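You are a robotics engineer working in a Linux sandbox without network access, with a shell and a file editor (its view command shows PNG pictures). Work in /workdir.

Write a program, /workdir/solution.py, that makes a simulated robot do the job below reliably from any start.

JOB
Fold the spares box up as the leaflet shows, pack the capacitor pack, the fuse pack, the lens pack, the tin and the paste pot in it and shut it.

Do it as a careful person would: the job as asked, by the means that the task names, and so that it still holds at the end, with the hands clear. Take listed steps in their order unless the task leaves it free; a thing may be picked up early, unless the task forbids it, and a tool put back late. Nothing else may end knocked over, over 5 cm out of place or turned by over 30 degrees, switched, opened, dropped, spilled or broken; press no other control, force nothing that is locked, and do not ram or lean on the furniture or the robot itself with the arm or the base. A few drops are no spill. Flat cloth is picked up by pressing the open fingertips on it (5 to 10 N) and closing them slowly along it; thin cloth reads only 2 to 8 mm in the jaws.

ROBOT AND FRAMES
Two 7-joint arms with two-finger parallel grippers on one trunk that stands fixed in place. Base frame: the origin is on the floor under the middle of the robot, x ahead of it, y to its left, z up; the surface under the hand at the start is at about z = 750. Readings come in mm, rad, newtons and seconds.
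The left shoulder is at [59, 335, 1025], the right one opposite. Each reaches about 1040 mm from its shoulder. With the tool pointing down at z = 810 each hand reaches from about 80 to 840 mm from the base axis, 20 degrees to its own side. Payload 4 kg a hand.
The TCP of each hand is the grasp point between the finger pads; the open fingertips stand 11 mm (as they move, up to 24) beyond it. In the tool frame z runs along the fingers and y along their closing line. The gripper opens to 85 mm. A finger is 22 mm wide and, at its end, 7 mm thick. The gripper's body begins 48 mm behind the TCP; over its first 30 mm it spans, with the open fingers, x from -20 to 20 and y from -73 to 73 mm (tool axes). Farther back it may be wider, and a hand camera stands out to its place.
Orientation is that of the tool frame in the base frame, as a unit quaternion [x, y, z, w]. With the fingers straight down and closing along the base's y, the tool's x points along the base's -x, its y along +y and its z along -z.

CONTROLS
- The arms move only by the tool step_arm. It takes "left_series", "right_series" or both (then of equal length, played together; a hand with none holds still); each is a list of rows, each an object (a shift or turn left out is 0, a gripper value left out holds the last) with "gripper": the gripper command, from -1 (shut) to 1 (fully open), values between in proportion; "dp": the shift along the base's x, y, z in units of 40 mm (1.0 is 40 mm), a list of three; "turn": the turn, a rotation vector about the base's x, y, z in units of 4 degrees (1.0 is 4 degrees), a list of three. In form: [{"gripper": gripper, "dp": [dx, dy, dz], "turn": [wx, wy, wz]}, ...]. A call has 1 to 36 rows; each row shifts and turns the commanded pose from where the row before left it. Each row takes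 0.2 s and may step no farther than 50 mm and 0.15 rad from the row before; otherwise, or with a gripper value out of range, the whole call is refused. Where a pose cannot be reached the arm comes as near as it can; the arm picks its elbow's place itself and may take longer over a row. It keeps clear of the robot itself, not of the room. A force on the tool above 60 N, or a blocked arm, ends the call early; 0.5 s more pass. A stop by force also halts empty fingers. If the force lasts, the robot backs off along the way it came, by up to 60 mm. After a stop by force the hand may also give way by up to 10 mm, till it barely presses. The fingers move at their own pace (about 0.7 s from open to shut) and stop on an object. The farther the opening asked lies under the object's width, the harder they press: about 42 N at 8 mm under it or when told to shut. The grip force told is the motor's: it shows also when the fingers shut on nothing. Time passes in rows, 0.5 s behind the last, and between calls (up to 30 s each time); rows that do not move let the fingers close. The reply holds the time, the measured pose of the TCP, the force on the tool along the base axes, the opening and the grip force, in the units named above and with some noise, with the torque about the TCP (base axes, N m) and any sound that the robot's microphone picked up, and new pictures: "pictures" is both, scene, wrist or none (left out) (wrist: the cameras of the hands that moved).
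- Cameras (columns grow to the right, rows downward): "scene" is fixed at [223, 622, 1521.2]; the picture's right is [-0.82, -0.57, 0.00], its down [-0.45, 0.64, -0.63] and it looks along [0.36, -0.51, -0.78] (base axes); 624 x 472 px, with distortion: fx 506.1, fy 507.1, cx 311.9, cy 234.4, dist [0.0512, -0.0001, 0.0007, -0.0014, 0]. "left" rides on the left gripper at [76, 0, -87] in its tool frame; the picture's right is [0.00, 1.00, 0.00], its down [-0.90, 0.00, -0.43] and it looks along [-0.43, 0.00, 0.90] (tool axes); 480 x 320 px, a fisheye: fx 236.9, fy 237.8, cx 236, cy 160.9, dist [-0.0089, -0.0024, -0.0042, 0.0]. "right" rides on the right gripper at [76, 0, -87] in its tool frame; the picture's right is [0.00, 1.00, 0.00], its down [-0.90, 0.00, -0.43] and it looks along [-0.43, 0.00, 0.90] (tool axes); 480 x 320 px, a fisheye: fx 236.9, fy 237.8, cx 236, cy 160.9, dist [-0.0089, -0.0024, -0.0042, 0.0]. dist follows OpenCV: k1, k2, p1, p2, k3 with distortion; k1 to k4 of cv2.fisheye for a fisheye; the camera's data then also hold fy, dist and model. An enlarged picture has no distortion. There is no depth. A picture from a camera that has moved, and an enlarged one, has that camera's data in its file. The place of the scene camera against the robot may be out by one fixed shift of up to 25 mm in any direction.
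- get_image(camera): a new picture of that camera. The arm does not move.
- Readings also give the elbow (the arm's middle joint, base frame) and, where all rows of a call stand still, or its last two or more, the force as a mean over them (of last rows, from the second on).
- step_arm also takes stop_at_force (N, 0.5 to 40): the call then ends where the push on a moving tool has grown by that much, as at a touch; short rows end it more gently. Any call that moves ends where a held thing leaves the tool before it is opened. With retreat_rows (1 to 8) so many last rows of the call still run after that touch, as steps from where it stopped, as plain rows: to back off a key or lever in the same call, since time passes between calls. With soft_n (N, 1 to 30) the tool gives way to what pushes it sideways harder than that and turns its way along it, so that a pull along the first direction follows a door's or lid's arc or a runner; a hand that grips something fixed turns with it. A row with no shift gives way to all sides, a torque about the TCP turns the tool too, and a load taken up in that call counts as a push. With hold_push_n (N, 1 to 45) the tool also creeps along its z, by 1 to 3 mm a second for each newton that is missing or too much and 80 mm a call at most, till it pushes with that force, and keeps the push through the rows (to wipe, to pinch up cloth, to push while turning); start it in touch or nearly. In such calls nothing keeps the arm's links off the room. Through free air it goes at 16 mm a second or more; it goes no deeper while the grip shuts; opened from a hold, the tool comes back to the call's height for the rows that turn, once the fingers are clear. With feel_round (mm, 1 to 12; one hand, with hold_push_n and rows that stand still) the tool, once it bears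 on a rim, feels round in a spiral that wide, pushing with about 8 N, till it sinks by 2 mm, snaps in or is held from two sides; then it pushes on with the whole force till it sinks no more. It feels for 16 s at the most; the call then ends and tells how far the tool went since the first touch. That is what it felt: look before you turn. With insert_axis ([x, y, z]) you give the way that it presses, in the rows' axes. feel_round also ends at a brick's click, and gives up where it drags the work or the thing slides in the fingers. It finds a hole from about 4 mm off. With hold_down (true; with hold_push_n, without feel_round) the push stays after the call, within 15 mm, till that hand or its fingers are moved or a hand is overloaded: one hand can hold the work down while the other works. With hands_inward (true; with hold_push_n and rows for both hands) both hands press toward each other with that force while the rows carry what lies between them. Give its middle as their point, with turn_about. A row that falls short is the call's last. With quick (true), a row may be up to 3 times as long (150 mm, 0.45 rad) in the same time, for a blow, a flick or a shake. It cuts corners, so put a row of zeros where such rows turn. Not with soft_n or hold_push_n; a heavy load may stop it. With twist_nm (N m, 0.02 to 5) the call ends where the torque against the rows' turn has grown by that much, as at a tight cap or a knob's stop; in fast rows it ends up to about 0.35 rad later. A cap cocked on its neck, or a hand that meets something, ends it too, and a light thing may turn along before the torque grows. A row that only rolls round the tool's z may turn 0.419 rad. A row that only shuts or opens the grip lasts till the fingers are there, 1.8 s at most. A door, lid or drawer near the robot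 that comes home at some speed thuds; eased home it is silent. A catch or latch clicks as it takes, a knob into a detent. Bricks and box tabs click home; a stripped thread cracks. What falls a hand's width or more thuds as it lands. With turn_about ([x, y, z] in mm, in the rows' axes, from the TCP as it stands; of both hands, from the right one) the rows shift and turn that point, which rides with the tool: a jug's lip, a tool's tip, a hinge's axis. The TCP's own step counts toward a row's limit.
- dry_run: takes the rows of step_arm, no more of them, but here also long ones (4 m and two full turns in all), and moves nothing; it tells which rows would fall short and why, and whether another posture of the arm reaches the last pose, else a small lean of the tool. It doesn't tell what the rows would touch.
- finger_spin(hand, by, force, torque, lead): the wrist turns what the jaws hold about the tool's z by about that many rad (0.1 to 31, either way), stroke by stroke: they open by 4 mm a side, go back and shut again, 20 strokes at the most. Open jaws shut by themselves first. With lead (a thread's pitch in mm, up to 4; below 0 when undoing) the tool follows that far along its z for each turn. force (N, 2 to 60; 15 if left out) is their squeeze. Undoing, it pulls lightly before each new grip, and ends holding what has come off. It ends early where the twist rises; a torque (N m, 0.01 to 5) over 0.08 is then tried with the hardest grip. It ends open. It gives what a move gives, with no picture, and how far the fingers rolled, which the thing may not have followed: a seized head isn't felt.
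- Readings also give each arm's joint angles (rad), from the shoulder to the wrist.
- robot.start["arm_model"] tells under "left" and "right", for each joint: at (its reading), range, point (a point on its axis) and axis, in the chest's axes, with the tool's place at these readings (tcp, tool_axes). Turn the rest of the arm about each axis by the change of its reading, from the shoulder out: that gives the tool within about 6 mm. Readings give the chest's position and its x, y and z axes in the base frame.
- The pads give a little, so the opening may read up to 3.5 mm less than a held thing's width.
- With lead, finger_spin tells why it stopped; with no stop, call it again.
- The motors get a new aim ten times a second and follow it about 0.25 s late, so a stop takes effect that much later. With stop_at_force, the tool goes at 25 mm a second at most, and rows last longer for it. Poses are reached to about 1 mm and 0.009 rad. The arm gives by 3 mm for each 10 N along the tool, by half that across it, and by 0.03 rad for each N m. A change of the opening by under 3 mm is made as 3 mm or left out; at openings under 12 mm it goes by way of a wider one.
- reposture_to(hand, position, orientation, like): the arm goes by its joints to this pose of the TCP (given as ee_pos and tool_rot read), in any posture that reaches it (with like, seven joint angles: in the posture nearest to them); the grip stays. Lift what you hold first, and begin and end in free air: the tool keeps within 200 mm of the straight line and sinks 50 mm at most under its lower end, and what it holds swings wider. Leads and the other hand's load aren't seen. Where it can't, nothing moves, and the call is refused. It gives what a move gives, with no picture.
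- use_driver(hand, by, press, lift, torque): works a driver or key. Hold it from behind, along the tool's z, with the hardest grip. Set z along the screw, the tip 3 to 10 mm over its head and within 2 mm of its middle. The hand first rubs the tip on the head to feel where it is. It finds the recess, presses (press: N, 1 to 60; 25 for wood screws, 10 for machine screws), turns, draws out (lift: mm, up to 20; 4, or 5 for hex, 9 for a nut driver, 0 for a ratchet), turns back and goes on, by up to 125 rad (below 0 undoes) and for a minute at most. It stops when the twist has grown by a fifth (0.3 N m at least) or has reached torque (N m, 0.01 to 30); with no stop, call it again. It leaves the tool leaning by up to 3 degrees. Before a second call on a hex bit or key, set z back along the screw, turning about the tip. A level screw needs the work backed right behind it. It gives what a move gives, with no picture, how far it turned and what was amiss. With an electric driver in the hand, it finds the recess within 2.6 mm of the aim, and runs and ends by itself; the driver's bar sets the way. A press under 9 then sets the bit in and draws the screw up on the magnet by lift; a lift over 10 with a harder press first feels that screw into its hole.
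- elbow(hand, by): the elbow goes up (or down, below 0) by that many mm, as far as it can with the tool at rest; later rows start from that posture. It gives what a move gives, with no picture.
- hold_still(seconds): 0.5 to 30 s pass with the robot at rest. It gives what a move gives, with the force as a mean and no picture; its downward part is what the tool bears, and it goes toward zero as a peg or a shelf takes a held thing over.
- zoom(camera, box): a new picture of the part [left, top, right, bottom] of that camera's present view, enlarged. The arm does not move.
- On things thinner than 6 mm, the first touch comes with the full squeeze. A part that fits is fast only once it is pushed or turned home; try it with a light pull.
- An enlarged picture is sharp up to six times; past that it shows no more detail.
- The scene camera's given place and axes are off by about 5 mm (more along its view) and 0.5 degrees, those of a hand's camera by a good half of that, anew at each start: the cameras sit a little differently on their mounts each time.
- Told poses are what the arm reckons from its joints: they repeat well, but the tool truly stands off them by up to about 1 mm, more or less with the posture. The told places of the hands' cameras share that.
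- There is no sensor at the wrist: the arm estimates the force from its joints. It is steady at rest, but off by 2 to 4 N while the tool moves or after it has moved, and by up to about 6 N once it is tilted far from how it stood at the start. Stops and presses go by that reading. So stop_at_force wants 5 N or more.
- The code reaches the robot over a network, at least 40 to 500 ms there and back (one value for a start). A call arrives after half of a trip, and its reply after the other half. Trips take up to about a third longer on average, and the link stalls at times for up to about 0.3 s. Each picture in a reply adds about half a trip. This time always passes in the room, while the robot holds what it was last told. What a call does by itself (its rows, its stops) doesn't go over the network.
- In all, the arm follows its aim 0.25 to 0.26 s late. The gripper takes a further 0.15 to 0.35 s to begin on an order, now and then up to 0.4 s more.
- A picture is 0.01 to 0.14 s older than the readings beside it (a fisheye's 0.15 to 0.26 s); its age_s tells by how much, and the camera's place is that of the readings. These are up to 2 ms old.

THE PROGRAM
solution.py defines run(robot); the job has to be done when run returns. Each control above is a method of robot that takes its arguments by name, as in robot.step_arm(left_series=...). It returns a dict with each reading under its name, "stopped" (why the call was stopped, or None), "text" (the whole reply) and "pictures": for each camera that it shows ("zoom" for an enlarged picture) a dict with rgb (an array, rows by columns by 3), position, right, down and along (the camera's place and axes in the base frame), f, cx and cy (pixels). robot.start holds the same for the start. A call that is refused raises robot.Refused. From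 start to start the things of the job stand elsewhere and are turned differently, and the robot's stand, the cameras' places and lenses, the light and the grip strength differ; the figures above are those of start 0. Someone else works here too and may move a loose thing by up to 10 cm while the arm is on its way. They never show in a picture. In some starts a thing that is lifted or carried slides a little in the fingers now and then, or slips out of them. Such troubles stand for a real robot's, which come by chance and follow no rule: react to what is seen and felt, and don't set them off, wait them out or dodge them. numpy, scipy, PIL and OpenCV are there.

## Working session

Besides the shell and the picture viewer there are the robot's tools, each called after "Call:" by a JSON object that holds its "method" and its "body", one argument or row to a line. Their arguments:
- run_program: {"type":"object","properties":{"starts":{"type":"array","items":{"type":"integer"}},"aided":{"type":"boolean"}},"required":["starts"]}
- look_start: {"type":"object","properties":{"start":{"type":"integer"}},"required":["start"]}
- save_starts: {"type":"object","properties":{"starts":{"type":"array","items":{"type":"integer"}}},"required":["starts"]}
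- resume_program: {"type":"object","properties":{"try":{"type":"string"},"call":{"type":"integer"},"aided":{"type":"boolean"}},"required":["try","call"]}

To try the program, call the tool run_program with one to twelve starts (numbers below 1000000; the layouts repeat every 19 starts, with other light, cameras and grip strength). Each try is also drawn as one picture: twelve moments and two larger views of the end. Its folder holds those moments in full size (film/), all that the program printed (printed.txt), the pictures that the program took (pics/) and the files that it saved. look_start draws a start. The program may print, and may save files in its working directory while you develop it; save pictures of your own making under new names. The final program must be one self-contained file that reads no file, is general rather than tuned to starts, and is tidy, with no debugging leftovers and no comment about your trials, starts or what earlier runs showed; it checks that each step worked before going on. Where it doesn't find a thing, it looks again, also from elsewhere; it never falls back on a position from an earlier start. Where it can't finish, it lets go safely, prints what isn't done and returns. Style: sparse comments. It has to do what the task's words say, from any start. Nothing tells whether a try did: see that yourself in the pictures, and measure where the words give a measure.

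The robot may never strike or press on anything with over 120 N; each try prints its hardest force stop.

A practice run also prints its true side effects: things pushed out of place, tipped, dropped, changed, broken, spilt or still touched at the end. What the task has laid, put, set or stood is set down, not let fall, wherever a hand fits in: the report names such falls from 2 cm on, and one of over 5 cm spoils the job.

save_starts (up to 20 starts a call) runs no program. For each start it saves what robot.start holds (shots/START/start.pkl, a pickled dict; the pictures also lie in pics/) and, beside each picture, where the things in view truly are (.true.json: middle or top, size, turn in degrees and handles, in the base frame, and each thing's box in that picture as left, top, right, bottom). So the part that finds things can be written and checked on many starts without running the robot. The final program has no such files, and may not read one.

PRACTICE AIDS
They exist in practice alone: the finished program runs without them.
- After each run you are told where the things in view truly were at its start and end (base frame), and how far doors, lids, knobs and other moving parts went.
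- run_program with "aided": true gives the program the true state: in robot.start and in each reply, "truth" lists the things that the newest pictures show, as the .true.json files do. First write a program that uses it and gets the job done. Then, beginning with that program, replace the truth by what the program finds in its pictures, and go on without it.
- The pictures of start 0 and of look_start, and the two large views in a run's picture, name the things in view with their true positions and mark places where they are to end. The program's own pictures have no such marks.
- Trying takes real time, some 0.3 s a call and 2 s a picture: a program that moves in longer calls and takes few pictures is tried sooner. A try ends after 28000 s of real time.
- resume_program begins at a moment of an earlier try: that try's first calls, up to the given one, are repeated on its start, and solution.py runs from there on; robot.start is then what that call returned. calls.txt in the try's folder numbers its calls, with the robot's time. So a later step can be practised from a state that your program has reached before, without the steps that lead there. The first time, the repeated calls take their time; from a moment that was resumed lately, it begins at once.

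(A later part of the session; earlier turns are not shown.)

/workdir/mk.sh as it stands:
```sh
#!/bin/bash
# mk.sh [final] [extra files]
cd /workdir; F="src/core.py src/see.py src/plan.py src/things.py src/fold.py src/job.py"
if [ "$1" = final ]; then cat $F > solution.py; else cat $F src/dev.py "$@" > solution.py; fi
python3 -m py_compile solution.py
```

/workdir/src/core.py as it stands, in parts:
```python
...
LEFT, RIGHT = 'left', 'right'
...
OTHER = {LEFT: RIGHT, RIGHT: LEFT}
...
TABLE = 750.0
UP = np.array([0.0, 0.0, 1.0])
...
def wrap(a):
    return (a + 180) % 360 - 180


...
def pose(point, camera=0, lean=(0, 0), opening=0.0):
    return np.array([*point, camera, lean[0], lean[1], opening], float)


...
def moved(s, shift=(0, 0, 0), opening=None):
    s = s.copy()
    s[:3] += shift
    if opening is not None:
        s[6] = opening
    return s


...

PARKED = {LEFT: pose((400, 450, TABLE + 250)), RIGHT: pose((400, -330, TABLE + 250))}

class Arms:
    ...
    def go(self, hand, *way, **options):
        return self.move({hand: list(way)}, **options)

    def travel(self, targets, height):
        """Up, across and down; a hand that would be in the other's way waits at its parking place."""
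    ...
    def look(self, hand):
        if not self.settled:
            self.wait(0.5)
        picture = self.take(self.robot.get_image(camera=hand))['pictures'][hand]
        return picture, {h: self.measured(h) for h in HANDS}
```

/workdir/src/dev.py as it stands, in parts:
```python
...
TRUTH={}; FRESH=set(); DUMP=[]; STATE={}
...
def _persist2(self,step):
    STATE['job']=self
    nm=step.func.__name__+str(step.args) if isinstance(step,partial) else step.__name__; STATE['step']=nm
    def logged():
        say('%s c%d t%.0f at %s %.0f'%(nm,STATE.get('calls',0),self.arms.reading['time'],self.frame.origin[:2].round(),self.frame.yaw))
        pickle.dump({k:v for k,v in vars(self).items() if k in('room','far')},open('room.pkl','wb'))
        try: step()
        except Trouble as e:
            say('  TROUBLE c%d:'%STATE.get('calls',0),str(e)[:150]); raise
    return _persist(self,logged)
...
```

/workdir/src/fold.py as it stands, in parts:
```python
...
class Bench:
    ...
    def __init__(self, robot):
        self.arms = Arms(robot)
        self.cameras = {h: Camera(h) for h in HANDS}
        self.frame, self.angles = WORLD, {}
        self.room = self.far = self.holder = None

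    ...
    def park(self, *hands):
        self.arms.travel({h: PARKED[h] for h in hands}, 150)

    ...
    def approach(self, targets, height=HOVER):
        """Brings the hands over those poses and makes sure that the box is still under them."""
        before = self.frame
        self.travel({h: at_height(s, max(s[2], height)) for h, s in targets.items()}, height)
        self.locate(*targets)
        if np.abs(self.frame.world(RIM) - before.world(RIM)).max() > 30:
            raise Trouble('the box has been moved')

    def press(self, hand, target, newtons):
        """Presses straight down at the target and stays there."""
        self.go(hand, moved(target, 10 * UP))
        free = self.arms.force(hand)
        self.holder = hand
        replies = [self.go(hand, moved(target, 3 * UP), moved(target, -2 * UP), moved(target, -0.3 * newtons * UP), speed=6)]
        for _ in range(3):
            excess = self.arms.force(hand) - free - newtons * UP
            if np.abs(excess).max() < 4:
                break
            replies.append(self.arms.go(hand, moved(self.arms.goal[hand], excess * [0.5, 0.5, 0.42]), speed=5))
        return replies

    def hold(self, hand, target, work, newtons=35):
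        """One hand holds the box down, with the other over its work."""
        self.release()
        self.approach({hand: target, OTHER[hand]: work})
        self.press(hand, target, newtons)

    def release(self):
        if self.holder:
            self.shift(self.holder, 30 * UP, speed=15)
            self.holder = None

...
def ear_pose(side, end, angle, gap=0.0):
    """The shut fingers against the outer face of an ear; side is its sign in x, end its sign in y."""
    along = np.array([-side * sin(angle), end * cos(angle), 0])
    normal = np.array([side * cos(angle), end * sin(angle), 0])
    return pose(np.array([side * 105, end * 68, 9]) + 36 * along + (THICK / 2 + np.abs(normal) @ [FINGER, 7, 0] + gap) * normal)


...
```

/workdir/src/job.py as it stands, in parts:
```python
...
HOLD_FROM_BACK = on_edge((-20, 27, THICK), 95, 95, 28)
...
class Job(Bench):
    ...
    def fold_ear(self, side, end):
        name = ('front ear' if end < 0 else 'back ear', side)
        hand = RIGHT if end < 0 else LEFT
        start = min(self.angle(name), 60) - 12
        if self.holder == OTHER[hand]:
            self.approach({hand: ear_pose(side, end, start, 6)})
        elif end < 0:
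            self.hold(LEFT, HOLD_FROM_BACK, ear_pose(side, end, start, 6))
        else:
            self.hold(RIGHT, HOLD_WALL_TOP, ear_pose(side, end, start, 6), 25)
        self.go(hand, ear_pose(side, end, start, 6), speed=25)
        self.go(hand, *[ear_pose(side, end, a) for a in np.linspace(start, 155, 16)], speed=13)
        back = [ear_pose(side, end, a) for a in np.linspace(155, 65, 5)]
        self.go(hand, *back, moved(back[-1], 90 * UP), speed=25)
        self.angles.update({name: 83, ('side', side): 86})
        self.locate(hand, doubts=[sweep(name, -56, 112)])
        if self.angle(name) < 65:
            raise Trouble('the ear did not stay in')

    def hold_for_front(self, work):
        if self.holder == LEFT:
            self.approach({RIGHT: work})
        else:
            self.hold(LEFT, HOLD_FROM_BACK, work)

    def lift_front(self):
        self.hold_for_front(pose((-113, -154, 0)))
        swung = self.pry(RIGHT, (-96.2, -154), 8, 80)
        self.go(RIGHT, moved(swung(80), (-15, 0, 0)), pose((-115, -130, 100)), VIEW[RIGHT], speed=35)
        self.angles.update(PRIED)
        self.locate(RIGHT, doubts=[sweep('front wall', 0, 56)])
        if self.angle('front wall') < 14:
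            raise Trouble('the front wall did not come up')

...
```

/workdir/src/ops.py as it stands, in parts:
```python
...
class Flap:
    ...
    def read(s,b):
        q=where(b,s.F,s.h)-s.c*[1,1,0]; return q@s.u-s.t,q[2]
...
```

```bash
cd /workdir; python3 - <<'E'
s=open('src/core.py').read()
s=s.replace("pose((400, 450, TABLE + 250)), RIGHT: pose((400, -330, TABLE + 250))","pose((380, 490, TABLE + 250)), RIGHT: pose((380, -360, TABLE + 250))")
open('src/core.py','w').write(s)
s=open('src/fold.py').read()
s=s.replace("self.room = self.far = self.holder = None","self.room = self.far = self.holder = self.held_at = None")
s=s.replace('''        self.holder = hand
        replies = [self.go(hand, moved(target, 3 * UP), moved(target, -2 * UP), moved(target, -0.3 * newtons * UP), speed=6)]
''','''        self.holder, self.held_at = hand, target
        self.go(hand, moved(target, 3 * UP), moved(target, -2 * UP), moved(target, -0.3 * newtons * UP), speed=6)
''')
s=s.replace('''            replies.append(self.arms.go(hand, moved(self.arms.goal[hand], excess * [0.5, 0.5, 0.42]), speed=5))
        return replies
''','''            self.arms.go(hand, moved(self.arms.goal[hand], excess * [0.5, 0.5, 0.42]), speed=5)
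''')
s=s.replace('''        self.release()
        self.approach({hand: target, OTHER[hand]: work})
        self.press(hand, target, newtons)
''','''        if self.holder == hand and self.held_at is target:
            self.approach({OTHER[hand]: work})
        else:
            self.release()
            self.approach({hand: target, OTHER[hand]: work})
            self.press(hand, target, newtons)
''')
open('src/fold.py','w').write(s)
s=open('src/job.py').read()
s=s.replace('''        if self.holder == OTHER[hand]:
            self.approach({hand: ear_pose(side, end, start, 6)})
        elif end < 0:''','''        if end < 0:''')
a=s.index("    def hold_for_front"); b=s.index("    def lift_front")
s=s[:a]+s[b:]
s=s.replace("self.hold_for_front(","self.hold(LEFT, HOLD_FROM_BACK, ")
open('src/job.py','w').write(s)
E
cat > exp/h1.py <<'E'
def tray_pics(self):
    self.park(LEFT)
    c=np.mean([TRUTH[n]['centre'] for n in('tin','lens pack') if n in TRUTH],axis=0)
    def snap(*ps):
        for p in ps:
            self.arms.travel({RIGHT:p},100); FRESH.clear(); STATE['shots']=[]; self.look(RIGHT)
            ITEMS.append(dict(shots=STATE['shots'],truth={n:TRUTH[n] for n in FRESH},cams={h:dict(vars(c)) for h,c in self.cameras.items()}))
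    ITEMS=[]
    snap(pose((520,-200,TABLE+220),15))
    for n in ('tin','paste pot','fuse pack'):
        t=TRUTH[n]; snap(pose((*t['centre'][:2],TABLE+60),15+wrap(2*(t['yaw']-15))/2,opening=56))
    pickle.dump(ITEMS,open('items.pkl','wb'))
    self.arms.travel({RIGHT:moved(self.arms.goal[RIGHT],opening=0)},100)
_steps=Job.steps
def steps(self):
    for i,s in enumerate(_steps(self)):
        yield s
        if i==0: yield 'tray',partial(tray_pics,self)
Job.steps=steps
E
sed -i "s/str(step.args) if/str([a for a in step.args if not isinstance(a,Job)]) if/" src/dev.py
./mk.sh; python3 tmp/mock.py 9 17 6; ./mk.sh exp/h1.py
```

```text
== 9 t400 ['[470.  80.] -10']
== 17 t404 ['[475.  -5.] -15']
== 6 t409 ['[455. 145.] -35']
```

Call:
{"method": "run_program", "body": {
  "starts": [9,12,11,2],
  "aided": true
}}

```text
start 9: the program ran to its end; ended at 552 s after 288 calls; force stops 1, the hardest at 61 N; side effects: none; picture: runs/041_start9/film.png
truly, at the start (base frame, mm): spares box middle [425.0, 140.0, 752.0], turned -33.0 degrees; capacitor pack middle [446.0, -188.0, 767.0], turned -65.0 degrees; spares box inside top [426.0, 142.0, 753.0], turned -33.0 degrees; fuse pack middle [281.0, -240.0, 764.0], turned -58.0 degrees; lens pack middle [386.0, -255.0, 765.0], turned -67.0 degrees; tin middle [354.0, -196.0, 764.0], turned -56.0 degrees; paste pot middle [314.0, -301.0, 766.0], turned -56.0 degrees; spares box front wall middle [373.0, 62.0, 752.0], turned to -0.0 degrees (shut 90.0, open 0.0); spares box wall top middle [358.0, 40.0, 752.0], turned to -0.0 degrees (shut 90.0, open 0.0); spares box inner wall middle [344.0, 19.0, 752.0], turned to 0.0 degrees (shut 90.0, open 0.0); spares box right front ear middle [475.0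, -9.0, 752.0], turned to -0.0 degrees (shut 90.0, open 0.0); spares box left front ear middle [268.0, 128.0, 752.0], turned to 0.0 degrees (shut 90.0, open 0.0); spares box right side middle [528.0, 72.0, 752.0], turned to -0.0 degrees (shut 90.0, open 0.0); spares box left side middle [321.0, 209.0, 752.0], turned to 0.0 degrees (shut 90.0, open 0.0); spares box back wall middle [477.0, 219.0, 752.0], turned to -0.0 degrees (shut 90.0, open 0.0); black parts tray middle [371.0, -227.0, 755.0], turned -62.0 degrees
truly, at the end (base frame, mm): spares box middle [479.0, 101.0, 752.0], turned -19.0 degrees; capacitor pack middle [446.0, -188.0, 767.0], turned -65.0 degrees; spares box inside top [479.0, 103.0, 753.0], turned -19.0 degrees; fuse pack middle [281.0, -240.0, 764.0], turned -58.0 degrees; lens pack middle [386.0, -255.0, 765.0], turned -67.0 degrees; tin middle [354.0, -196.0, 764.0], turned -56.0 degrees; paste pot middle [314.0, -301.0, 766.0], turned -56.0 degrees; black parts tray middle [371.0, -227.0, 755.0], turned -62.0 degrees; spares box left lid wing middle [430.0, 314.0, 752.0], turned to 0.1 degrees (shut 90.0, open 0.0); spares box lid flap middle [564.0, 355.0, 752.0], turned to -0.0 degrees (shut 90.0, open 0.0); spares box left back ear middle [397.0, 221.0, 775.0], turned to -38.4 degrees (shut 90.0, open 0.0); yellow cloth middle [654.0, 472.0, 772.0], its own corners [[544.0, 441.0, 751.0], [667.0, 436.0, 751.0], [698.0, 553.0, 751.0], [625.0, 418.0, 772.0]], 18% lying open; spares box lid middle [537.0, 275.0, 752.0], turned to -0.5 degrees (shut 90.0, open 0.0); spares box back wall middle [509.0, 190.0, 752.0], turned to 0.4 degrees (shut 90.0, open 0.0); spares box inner wall middle [449.0, 13.0, 815.0], turned to 8.3 degrees (shut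 90.0, open 0.0); spares box left side middle [384.0, 133.0, 774.0], turned to 94.2 degrees (shut 90.0, open 0.0)
truly, parts that move: spares box front wall turns from 90 (shut) to 0 (open) degrees: -0 at the start, -0 to 90.4 on the way, 51 at the end; spares box wall top turns from 90 (shut) to 0 (open) degrees: -0 at the start, -0 to 82.7 on the way, 47.3 at the end; spares box inner wall turns from 90 (shut) to 0 (open) degrees: 0 at the start, 0 to 22 on the way, 8.3 at the end; spares box right front ear turns from 90 (shut) to 0 (open) degrees: -0 at the start, -74.6 to 153.6 on the way, 87.6 at the end; spares box left front ear turns from 90 (shut) to 0 (open) degrees: 0 at the start, -71.3 to 94.1 on the way, 94.1 at the end; spares box right side turns from 90 (shut) to 0 (open) degrees: -0 at the start, -0 to 159.5 on the way, 90.5 at the end; spares box left side turns from 90 (shut) to 0 (open) degrees: 0 at the start, 0 to 158.5 on the way, 94.2 at the end; spares box back wall turns from 90 (shut) to 0 (open) degrees: -0 at the start, -0.7 to 0.5 on the way, 0.4 at the end
Stopped: stopped in row 3 (right hand): the held thing left the tool; the commanded pose is now the measured one. Not done: putting the tabs in their slots, folding the back ears in, raising the back wall, folding the wings and the flap, letting the lid up, shutting the lid

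start 12: the program ran to its end; ended at 415 s after 205 calls; force stops 2, the hardest at 65 N; side effects: none; picture: runs/041_start12/film.png
truly, at the start (base frame, mm): spares box middle [528.0, 169.0, 752.0], turned 108.0 degrees; capacitor pack middle [535.0, -265.0, 767.0], turned 172.0 degrees; spares box inside top [527.0, 169.0, 753.0], turned 108.0 degrees; fuse pack middle [580.0, -98.0, 764.0], turned 179.0 degrees; lens pack middle [511.0, -177.0, 765.0], turned 170.0 degrees; tin middle [578.0, -183.0, 764.0], turned -179.0 degrees; paste pot middle [512.0, -92.0, 766.0], turned -179.0 degrees; spares box back wall middle [439.0, 140.0, 752.0], turned to -0.0 degrees (shut 90.0, open 0.0); spares box left back ear middle [478.0, 22.0, 752.0], turned to 0.0 degrees (shut 90.0, open 0.0); spares box left lid wing middle [387.0, 3.0, 752.0], turned to 0.0 degrees (shut 90.0, open 0.0); spares box lid middle [354.0, 112.0, 752.0], turned to -0.0 degrees (shut 90.0, open 0.0); black parts tray middle [542.0, -180.0, 755.0], turned 175.0 degrees; spares box left side middle [567.0, 51.0, 752.0], turned to 0.0 degrees (shut 90.0, open 0.0); spares box lid flap middle [274.0, 85.0, 752.0], turned to 0.0 degrees (shut 90.0, open 0.0); spares box right back ear middle [400.0, 257.0, 752.0], turned to 0.0 degrees (shut 90.0, open 0.0); spares box right lid wing middle [316.0, 219.0, 752.0], turned to 0.0 degrees (shut 90.0, open 0.0)
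truly, at the end (base frame, mm): spares box middle [458.0, 140.0, 752.0], turned -48.0 degrees; capacitor pack middle [534.0, -271.0, 767.0], turned 176.0 degrees; spares box inside top [459.0, 141.0, 753.0], turned -48.0 degrees; fuse pack middle [569.0, -102.0, 764.0], turned -177.0 degrees; lens pack middle [505.0, -185.0, 765.0], turned 174.0 degrees; tin middle [572.0, -187.0, 764.0], turned -175.0 degrees; paste pot middle [500.0, -100.0, 766.0], turned -175.0 degrees; spares box left back ear middle [447.0, 285.0, 775.0], turned to -39.8 degrees (shut 90.0, open 0.0); spares box left lid wing middle [522.0, 349.0, 752.0], turned to 0.1 degrees (shut 90.0, open 0.0); black parts tray middle [536.0, -186.0, 755.0], turned 179.0 degrees; spares box left side middle [392.0, 215.0, 774.0], turned to 94.3 degrees (shut 90.0, open 0.0); yellow cloth middle [704.0, 522.0, 772.0], its own corners [[594.0, 491.0, 751.0], [718.0, 485.0, 751.0], [748.0, 602.0, 751.0], [675.0, 468.0, 772.0]], 18% lying open; spares box lid middle [595.0, 262.0, 752.0], turned to -0.2 degrees (shut 90.0, open 0.0); spares box back wall middle [529.0, 203.0, 752.0], turned to 0.2 degrees (shut 90.0, open 0.0); spares box left front ear middle [361.0, 150.0, 772.0], turned to 94.1 degrees (shut 90.0, open 0.0); spares box lid flap middle [659.0, 318.0, 752.0], turned to -0.0 degrees (shut 90.0, open 0.0)
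truly, parts that move: spares box back wall turns from 90 (shut) to 0 (open) degrees: -0 at the start, -0.5 to 0.3 on the way, 0.2 at the end; spares box left back ear turns from 90 (shut) to 0 (open) degrees: 0 at the start, -72.2 to 0.3 on the way, -39.8 at the end; spares box left lid wing turns from 90 (shut) to 0 (open) degrees: 0 at the start, 0 to 0.1 on the way, 0.1 at the end; spares box lid turns from 90 (shut) to 0 (open) degrees: -0 at the start, -0.3 to 0.2 on the way, -0.2 at the end; spares box left side turns from 90 (shut) to 0 (open) degrees: 0 at the start, 0 to 158.8 on the way, 94.3 at the end; spares box lid flap turns from 90 (shut) to 0 (open) degrees: 0 at the start, 0 to 0 on the way, -0 at the end; spares box right back ear turns from 90 (shut) to 0 (open) degrees: 0 at the start, -72.7 to 0.1 on the way, -39.7 at the end; spares box right lid wing turns from 90 (shut) to 0 (open) degrees: 0 at the start, 0 to 0 on the way, -0 at the end
Stopped: stopped in row 5 (left hand): the force on the tool passed its limit at 65 N (the readings are from after the stop); the commanded pose is now the measured one. Not done: folding the front ears in, raising the front wall, rolling the front wall over, putting the tabs in their slots, folding the back ears in, raising the back wall, folding the wings and the flap, letting the lid up, shutting the lid

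start 11: the program ran to its end; ended at 279 s after 151 calls; force stops 1, the hardest at 66 N; side effects: none; picture: runs/041_start11/film.png
truly, at the start (base frame, mm): spares box middle [546.0, 248.0, 752.0], turned 14.0 degrees; capacitor pack middle [478.0, -234.0, 767.0], turned -176.0 degrees; spares box inside top [546.0, 250.0, 753.0], turned 14.0 degrees; fuse pack middle [489.0, -62.0, 764.0], turned -169.0 degrees; lens pack middle [438.0, -153.0, 765.0], turned -178.0 degrees; tin middle [504.0, -146.0, 764.0], turned -167.0 degrees; paste pot middle [421.0, -70.0, 766.0], turned -167.0 degrees; black parts tray middle [468.0, -150.0, 755.0], turned -173.0 degrees; spares box left side middle [425.0, 219.0, 752.0], turned to -0.0 degrees (shut 90.0, open 0.0); spares box left front ear middle [448.0, 125.0, 752.0], turned to -0.0 degrees (shut 90.0, open 0.0); spares box left back ear middle [404.0, 310.0, 752.0], turned to 0.0 degrees (shut 90.0, open 0.0); spares box front wall middle [568.0, 157.0, 752.0], turned to -0.0 degrees (shut 90.0, open 0.0); spares box wall top middle [574.0, 131.0, 752.0], turned to 0.0 degrees (shut 90.0, open 0.0); spares box inner wall middle [580.0, 107.0, 752.0], turned to 0.0 degrees (shut 90.0, open 0.0); spares box back wall middle [524.0, 340.0, 752.0], turned to 0.0 degrees (shut 90.0, open 0.0); spares box left lid wing middle [391.0, 402.0, 752.0], turned to 0.0 degrees (shut 90.0, open 0.0)
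truly, at the end (base frame, mm): spares box middle [446.0, 173.0, 752.0], turned -39.0 degrees; capacitor pack middle [478.0, -234.0, 767.0], turned -176.0 degrees; spares box inside top [448.0, 174.0, 753.0], turned -39.0 degrees; fuse pack middle [489.0, -62.0, 764.0], turned -169.0 degrees; lens pack middle [438.0, -153.0, 765.0], turned -178.0 degrees; tin middle [504.0, -146.0, 764.0], turned -167.0 degrees; paste pot middle [421.0, -70.0, 766.0], turned -167.0 degrees; spares box left lid wing middle [476.0, 389.0, 752.0], turned to 0.0 degrees (shut 90.0, open 0.0); spares box left back ear middle [412.0, 316.0, 773.0], turned to -36.4 degrees (shut 90.0, open 0.0); spares box left side middle [367.0, 238.0, 774.0], turned to 86.8 degrees (shut 90.0, open 0.0); black parts tray middle [468.0, -150.0, 755.0], turned -173.0 degrees; spares box lid middle [563.0, 315.0, 752.0], turned to -0.1 degrees (shut 90.0, open 0.0); spares box lid flap middle [616.0, 380.0, 752.0], turned to -0.0 degrees (shut 90.0, open 0.0); spares box back wall middle [506.0, 246.0, 752.0], turned to 0.1 degrees (shut 90.0, open 0.0); spares box left front ear middle [344.0, 166.0, 776.0], turned to 85.4 degrees (shut 90.0, open 0.0); yellow cloth middle [704.0, 572.0, 772.0], its own corners [[594.0, 541.0, 751.0], [717.0, 536.0, 751.0], [748.0, 653.0, 751.0], [675.0, 518.0, 772.0]], 18% lying open
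truly, parts that move: spares box left side turns from 90 (shut) to 0 (open) degrees: -0 at the start, -0 to 157.5 on the way, 86.8 at the end; spares box left front ear turns from 90 (shut) to 0 (open) degrees: -0 at the start, -68.3 to 158.4 on the way, 85.4 at the end; spares box left back ear turns from 90 (shut) to 0 (open) degrees: 0 at the start, -68.3 to 0 on the way, -36.4 at the end; spares box front wall turns from 90 (shut) to 0 (open) degrees: -0 at the start, -0 to 0.2 on the way, 0.1 at the end; spares box wall top turns from 90 (shut) to 0 (open) degrees: 0 at the start, 0 to 0.1 on the way, 0.1 at the end; spares box inner wall turns from 90 (shut) to 0 (open) degrees: 0 at the start, 0 to 0 on the way, 0 at the end; spares box back wall turns from 90 (shut) to 0 (open) degrees: 0 at the start, -0.3 to 0.2 on the way, 0.1 at the end; spares box left lid wing turns from 90 (shut) to 0 (open) degrees: 0 at the start, 0 to 0 on the way, 0 at the end
Stopped: stopped in row 5 (left hand): the force on the tool passed its limit at 66 N (the readings are from after the stop); the commanded pose is now the measured one. Not done: folding the front ears in, raising the front wall, rolling the front wall over, putting the tabs in their slots, folding the back ears in, raising the back wall, folding the wings and the flap, letting the lid up, shutting the lid

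start 2: the program crashed; ended at 416 s after 221 calls; force stops 2, the hardest at 66 N; side effects: none; picture: runs/041_start2/film.png
truly, at the start (base frame, mm): spares box middle [338.0, 40.0, 752.0], turned -99.0 degrees; capacitor pack middle [492.0, -219.0, 767.0], turned -62.0 degrees; spares box inside top [340.0, 40.0, 753.0], turned -99.0 degrees; fuse pack middle [330.0, -279.0, 764.0], turned -55.0 degrees; lens pack middle [435.0, -289.0, 765.0], turned -64.0 degrees; tin middle [401.0, -232.0, 764.0], turned -53.0 degrees; paste pot middle [365.0, -339.0, 766.0], turned -53.0 degrees; black parts tray middle [419.0, -263.0, 755.0], turned -59.0 degrees; spares box lid middle [519.0, 13.0, 752.0], turned to -0.0 degrees (shut 90.0, open 0.0); spares box lid flap middle [603.0, 0.0, 752.0], turned to 0.0 degrees (shut 90.0, open 0.0); spares box left lid wing middle [539.0, 125.0, 752.0], turned to 0.0 degrees (shut 90.0, open 0.0); spares box back wall middle [431.0, 26.0, 752.0], turned to -0.0 degrees (shut 90.0, open 0.0); spares box right lid wing middle [505.0, -101.0, 752.0], turned to 0.0 degrees (shut 90.0, open 0.0); spares box left back ear middle [449.0, 148.0, 752.0], turned to 0.0 degrees (shut 90.0, open 0.0); spares box right back ear middle [412.0, -97.0, 752.0], turned to 0.0 degrees (shut 90.0, open 0.0); leaflet middle [833.0, -111.0, 883.0], turned -97.0 degrees
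truly, at the end (base frame, mm): spares box middle [477.0, 114.0, 752.0], turned -20.0 degrees; capacitor pack middle [492.0, -219.0, 767.0], turned -62.0 degrees; spares box inside top [477.0, 115.0, 753.0], turned -20.0 degrees; fuse pack middle [330.0, -279.0, 764.0], turned -55.0 degrees; lens pack middle [435.0, -289.0, 765.0], turned -64.0 degrees; tin middle [401.0, -232.0, 764.0], turned -53.0 degrees; paste pot middle [365.0, -339.0, 766.0], turned -53.0 degrees; black parts tray middle [419.0, -263.0, 755.0], turned -59.0 degrees; spares box left lid wing middle [432.0, 327.0, 752.0], turned to 0.3 degrees (shut 90.0, open 0.0); spares box left back ear middle [397.0, 236.0, 774.0], turned to -37.5 degrees (shut 90.0, open 0.0); spares box lid middle [538.0, 286.0, 752.0], turned to -0.1 degrees (shut 90.0, open 0.0); yellow cloth middle [654.0, 422.0, 772.0], its own corners [[545.0, 394.0, 751.0], [668.0, 385.0, 751.0], [698.0, 502.0, 751.0], [625.0, 368.0, 772.0]], 18% lying open; spares box back wall middle [508.0, 202.0, 752.0], turned to 0.1 degrees (shut 90.0, open 0.0); spares box left side middle [382.0, 148.0, 774.0], turned to 91.7 degrees (shut 90.0, open 0.0); spares box wall top middle [443.0, 19.0, 790.0], turned to 23.6 degrees (shut 90.0, open 0.0); spares box inner wall middle [448.0, 34.0, 808.0], turned to 63.6 degrees (shut 90.0, open 0.0)
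truly, parts that move: spares box lid turns from 90 (shut) to 0 (open) degrees: -0 at the start, -0.4 to 0.2 on the way, -0.1 at the end; spares box lid flap turns from 90 (shut) to 0 (open) degrees: 0 at the start, 0 to 0 on the way, 0 at the end; spares box left lid wing turns from 90 (shut) to 0 (open) degrees: 0 at the start, 0 to 0.3 on the way, 0.3 at the end; spares box back wall turns from 90 (shut) to 0 (open) degrees: -0 at the start, -0.1 to 6.5 on the way, 0.1 at the end; spares box right lid wing turns from 90 (shut) to 0 (open) degrees: 0 at the start, 0 to 0.1 on the way, 0.1 at the end; spares box left back ear turns from 90 (shut) to 0 (open) degrees: 0 at the start, -68.2 to 0.2 on the way, -37.5 at the end; spares box right back ear turns from 90 (shut) to 0 (open) degrees: 0 at the start, -72 to 0.1 on the way, -38.4 at the end; spares box left side turns from 90 (shut) to 0 (open) degrees: 0 at the start, 0 to 157.5 on the way, 91.7 at the end
Stopped: stopped in row 18 (right hand): the arm was blocked (upper arm on something outside); the commanded pose is now the measured one. Not done: putting the tabs in their slots, folding the back ears in, raising the back wall, folding the wings and the flap, letting the lid up, shutting the lid
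Traceback (most recent call last):
  File "solution.py", line 1134, in run
    job.let_go()
    ~~~~~~~~~~^^
  File "solution.py", line 751, in let_go
    self.park(*HANDS)
    ~~~~~~~~~^^^^^^^^
  File "solution.py", line 654, in park
    self.arms.travel({h: PARKED[h] for h in hands}, 150)
    ~~~~~~~~~~~~~~~~^^^^^^^^^^^^^^^^^^^^^^^^^^^^^^^^^^^^
  File "solution.py", line 269, in travel
    return self.move({h: [*way, targets[h]] for h, way in best[1].items()})
           ~~~~~~~~~^^^^^^^^^^^^^^^^^^^^^^^^^^^^^^^^^^^^^^^^^^^^^^^^^^^^^^^
  File "solution.py", line 1214, in _move2
    return _move(self,ways,*a,**k)
  File "solution.py", line 238, in move
    raise Trouble(reply['stopped'])
<run_path>.Trouble: stopped in row 5 (right hand): the arm was blocked (upper arm on something outside); the commanded pose is now the measured one
```

```bash
cd /workdir; cut -c1-210 runs/041_start9/out.txt; echo; cut -c1-210 runs/041_start12/out.txt | head -40
```

```text
new c0 t0 at [0. 0.] 0
  EASE -6 right at 4 of 5 find_box 681
   #0 c13 lrl q1.86 mv [422.8 140.4] -33.9 err [-1.7 -0.8] -0.4  (2.1s)
tray_pics[] c13 t20 at [423. 140.] -34
raise_side c27 t46 at [423. 140.] -34
   #1 c31 lr q0.89 mv [0.4 1.1] 0.1 err [-1.2  0.3] -0.3  (0.1s)
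   #2 c46 r q0.98 mv [-1.   0.2] -0.1 err [-1.8 -0. ] -0.3 s+ 93/94 fe+ -43/-41 be+ -40/-41 (0.2s)
slide_to_site c46 t81 at [423. 142.] -34
   #3 c52 l q0.82 mv [ 2.9 -2.5] -0.2 err [ 1.  -2.5] -0.5  (0.1s)
   #4 c58 l q0.97 mv [0.2 3. ] -0.8 err [ 0.6 -0.5] -0.5  (0.1s)
raise_side c58 t109 at [471.  83.] -11
   #5 c62 lr q0.94 mv [-1.7 -0.5] 0.3 err [-1.3 -1.1] -0.2 be+ -45/-41 (0.2s)
  note c74 t144: ['right hand out of reach, approached as far as the arm can: row 8 (row 8: the arm would meet the other arm; short by 11.0 mm and 0.0 rad)']
  note c75 t144: ['right hand out of reach, approached as far as the arm can: row 1 (row 1: the arm would meet the other arm; short by 16.0 mm and 0.0 rad)']
  note c76 t145: ['right hand out of reach, approached as far as the arm can: row 1 (row 1: the arm would meet the other arm; short by 16.0 mm and 0.0 rad)']
  note c77 t146: ['right hand out of reach, approached as far as the arm can: row 1 (row 1: the arm would meet the other arm; short by 16.0 mm and 0.0 rad)']
  TROUBLE c77: a pose is out of reach
   #6 c92 lrl q0.80 mv [1.3 0.4] 0.0 err [-1.6 -0.7] -0.1 be- 0/-39 be+ -40/-41 (1.7s)
raise_side c92 t174 at [470.  83.] -11
   #7 c96 lr q0.59 mv [1.  0.3] 0.1 err [-0.6 -0.3] -0.1 s- 0/93 fe- 0/-39 be- 0/-39 be+ -45/-41 (0.2s)
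  note c109 t214: ['right hand out of reach, approached as far as the arm can: row 8 (row 8: the arm would meet the other arm; short by 9.0 mm and 0.0 rad)']
  note c110 t216: ['right hand out of reach, approached as far as the arm can: row 2 (row 2: the arm would meet the other arm; short by 15.0 mm and 0.0 rad)']
   #8 c112 r q0.98 mv [-1.9 -0. ] -0.0 err [-2.7 -0.1] -0.2 s- 92/93 fe- -40/-39 be- -38/-39 (0.2s)
fold_ear[1, -1] c112 t218 at [469.  83.] -10
   #9 c118 lr q0.89 mv [1.5 1.8] -0.2 err [-1.2  1.6] -0.4  (0.2s)
  note c120 t237: ['stopped in row 5 (left hand): the force on the tool passed its limit at 61 N (the readings are from after the stop); the commanded pose is now the measured one']
  TROUBLE c120: stopped in row 5 (left hand): the force on the tool passed its limit at 61 N (the readings are from after the stop); the commanded pose is now the mea
   #10 c135 lrl q0.96 mv [-0.  -2.1] 0.1 err [-1.4 -0.2] -0.5  (1.5s)
fold_ear[1, -1] c135 t264 at [471.  83.] -11
   #11 c140 lr q0.91 mv [0.5 1. ] 0.0 err [-1.   0.7] -0.4  (0.2s)
   #12 c148 r q1.00 mv [0.5 0.8] -0.0 err [-0.6  1.4] -0.4 fe+ 83/78 (0.2s)
fold_ear[-1, -1] c148 t288 at [472.  84.] -11
   #13 c151 r q0.92 mv [-1.  -0.9] 0.2 err [-1.6  0.5] -0.2  (0.1s)
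   #14 c156 r q0.49 mv [ 4.8 12.1] -4.0 err [ 4.  -0.6] 1.4 s- 88/94 fe- 14/94 (0.1s)
  TROUBLE c156: the ear did not stay in
   #15 c171 lrl q0.94 mv [-5.4  0. ] -1.8 err [-1.3 -0.5] -0.2 s- 94 fe- 23 (1.5s)
fold_ear[-1, -1] c171 t331 at [473.  96.] -16
   #16 c175 lr q0.83 mv [0.8 0.3] -0.3 err [-0.7 -0.2] -0.6 fe- 26/94 (0.2s)
   #17 c183 r q0.94 mv [1.  9.7] -2.7 err [-1.   0.1] -0.4 fe- 83/94 (0.2s)
lift_front c183 t355 at [477. 105.] -19
   #18 c186 r q1.00 mv [-0.2 -0.2] 0.3 err [-1. -0.] -0.2 fe- 83/94 (0.1s)
   #19 c194 r q0.97 mv [ 1.1 -0. ] 0.2 err [-1.2  0.6] -0.2 fw 36/35 fe- 83/94 (0.2s)
curl_front c194 t373 at [478. 105.] -19
   #20 c197 r q0.92 mv [-0.5 -1.1] 0.0 err [-1.9  0.1] -0.2 fe- 84/94 (0.2s)
   #21 c211 r q0.96 mv [ 0.5 -0.5] 0.3 err [-1.6  0.3] -0.2 fw 52/50 wt 57/41 iw 32/7 fe- 84/94 s+ 91/92 fe+ 80/88 (0.1s)
lock_front c211 t406 at [478. 103.] -18
   #22 c214 r q0.88 mv [0.6 0.4] -0.2 err [-1.1  0.9] -0.3 wt 57/41 iw 32/7 fe- 84/94 fe+ 80/88 (0.1s)
  note c223 t427: ['stopped in row 3 (right hand): the held thing left the tool; the commanded pose is now the measured one']
  TROUBLE c223: stopped in row 3 (right hand): the held thing left the tool; the commanded pose is now the measured one
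   #23 c238 lrl q0.82 mv [-0.9 -2.3] -0.2 err [-1.7 -1.3] -0.4 wt 48/47 iw 33/8 fe+ 80/88 (1.6s)
lock_front c238 t454 at [477. 101.] -19
   #24 c242 lr q0.89 mv [2.1 0.7] 0.0 err [ 0.4 -0.4] -0.6 wt 40/47 iw 32/8 fe- 84/94 s+ 95/91 fe+ 80/88 (0.2s)
  note c254 t486: ['stopped in row 3 (right hand): the held thing left the tool; the commanded pose is now the measured one']
  TROUBLE c254: stopped in row 3 (right hand): the held thing left the tool; the commanded pose is now the measured one
   #25 c269 lrl q0.96 mv [-1.7 -0.7] -0.0 err [-1.8 -0.5] -0.3 wt 32/47 iw 25/8 s+ 90/91 fe+ 81/88 (1.5s)
lock_front c269 t513 at [477. 101.] -19
   #26 c273 lr q0.92 mv [1.8 0.6] -0.0 err [-0.   0.2] -0.3 wt 36/47 iw 26/8 fe- 84/94 s+ 95/91 fe+ 81/88 (0.1s)
  note c286 t545: ['stopped in row 3 (right hand): the held thing left the tool; the commanded pose is now the measured one']
  TROUBLE c286: stopped in row 3 (right hand): the held thing left the tool; the commanded pose is now the measured one

new c0 t0 at [0. 0.] 0
  EASE -7 right at 4 of 5 find_box 681
   #0 c13 lrl q1.93 mv [527.6 168.1] 108.5 err [-1.1  0.8] 0.2  (1.6s)
tray_pics[] c13 t19 at [528. 168.] 109
raise_side c27 t44 at [528. 168.] 109
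   #1 c31 rl q0.92 mv [ 0.  -1.6] 0.1 err [-1.1 -0.7] 0.3  (0.1s)
   #2 c47 l q0.94 mv [ 0.3 -0.5] -0.0 err [ 0.3 -0.5] 0.2 s+ 96/93 fe+ -42/-40 be+ -42/-40 (0.2s)
slide_to_site c47 t82 at [529. 169.] 109
   #3 c52 l q0.82 mv [0.5 0.6] -0.0 err [0.7 0.1] 0.2  (0.1s)
   #4 c59 l q0.96 mv [ 2.4 -3.3] -0.1 err [ 0.4 -3.8] -0.1 s+ 95/90 (0.1s)
raise_side c59 t115 at [445. 121.] -40
   #5 c63 lr q0.93 mv [-0.   2.2] 0.4 err [ 0.4 -1.5] 0.2 s+ 90/90 (0.1s)
   #6 c78 r q0.94 mv [-0.1  0.6] 0.2 err [ 0.2 -1. ] 0.3  (0.2s)
  TROUBLE c78: the side did not stay up
   #7 c93 lrl q0.94 mv [ 0.2 -2. ] -0.3 err [ 0.4 -3.1] -0.0  (1.6s)
raise_side c93 t186 at [445. 121.] -40
   #8 c97 lr q0.93 mv [0.1 1.7] 0.2 err [ 0.5 -1.4] 0.2  (0.2s)
   #9 c112 r q0.97 mv [-0.1  0.5] -0.0 err [-0.4 -1.2] 0.5 s- 95/94 fe- -43/-40 be- -40/-40 (0.2s)
fold_ear[1, -1] c112 t228 at [447. 123.] -40
   #10 c118 lr q0.94 mv [ 1.2 -0.6] -0.3 err [ 0.8 -1.8] 0.1  (0.2s)
  note c120 t248: ['stopped in row 5 (left hand): the force on the tool passed its limit at 64 N (the readings are from after the stop); the commanded pose is now the measured one']
  TROUBLE c120: stopped in row 5 (left hand): the force on the tool passed its limit at 64 N (the readings are from after the stop); the commanded pose is now the mea
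   #11 c135 lrl q0.95 mv [-0.3 -1.2] 0.1 err [ 0.3 -3.2] 0.1  (1.5s)
fold_ear[1, -1] c135 t274 at [446. 121.] -40
   #12 c139 lr q0.93 mv [-0.   0.8] -0.1 err [ 0.3 -2.4] 0.0  (0.2s)
   #13 c147 r q0.97 mv [1.3 0.1] 0.1 err [ 1.5 -2.1] 0.2 fe+ 83/82 (0.2s)
fold_ear[-1, -1] c147 t298 at [448. 121.] -40
   #14 c150 r q0.93 mv [-0.4  0.8] 0.0 err [ 1.1 -1.4] 0.2  (0.1s)
   #15 c155 r q0.52 mv [ 3.4 14.4] -4.6 err [ 6.9 -1.9] 2.4 s- 87/94 fe- 14/94 (0.2s)
  TROUBLE c155: the ear did not stay in
   #16 c170 lrl q0.92 mv [-7.  -1.2] -2.2 err [-0.  -3.4] 0.2 s- 94/94 fe- 26/94 (1.7s)
fold_ear[-1, -1] c170 t341 at [454. 135.] -47
   #17 c174 lr q0.86 mv [1.  2.1] -0.0 err [ 1.  -1.2] 0.2 fe- 25/94 (0.2s)
   #18 c182 r q0.89 mv [-1.4  3.1] -1.7 err [ 0.9 -1.4] 0.1 fe- 21/94 (0.2s)
  TROUBLE c182: the ear did not stay in
   #19 c197 lrl q0.91 mv [-0.7 -1.7] 0.1 err [ 0.1 -3.1] 0.2 fe- 31/94 (1.5s)
fold_ear[-1, -1] c197 t395 at [456. 138.] -48
   #20 c201 lr q0.87 mv [0.7 1.9] -0.0 err [ 0.9 -1.2] 0.2 fe- 36/94 (0.2s)
  note c203 t408: ['stopped in row 5 (left hand): the force on the tool passed its limit at 65 N (the readings are from after the stop); the commanded pose is now the measured one']
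  TROUBLE c203: stopped in row 5 (left hand): the force on the tool passed its limit at 65 N (the readings are from after the stop); the commanded pose is now the mea
```

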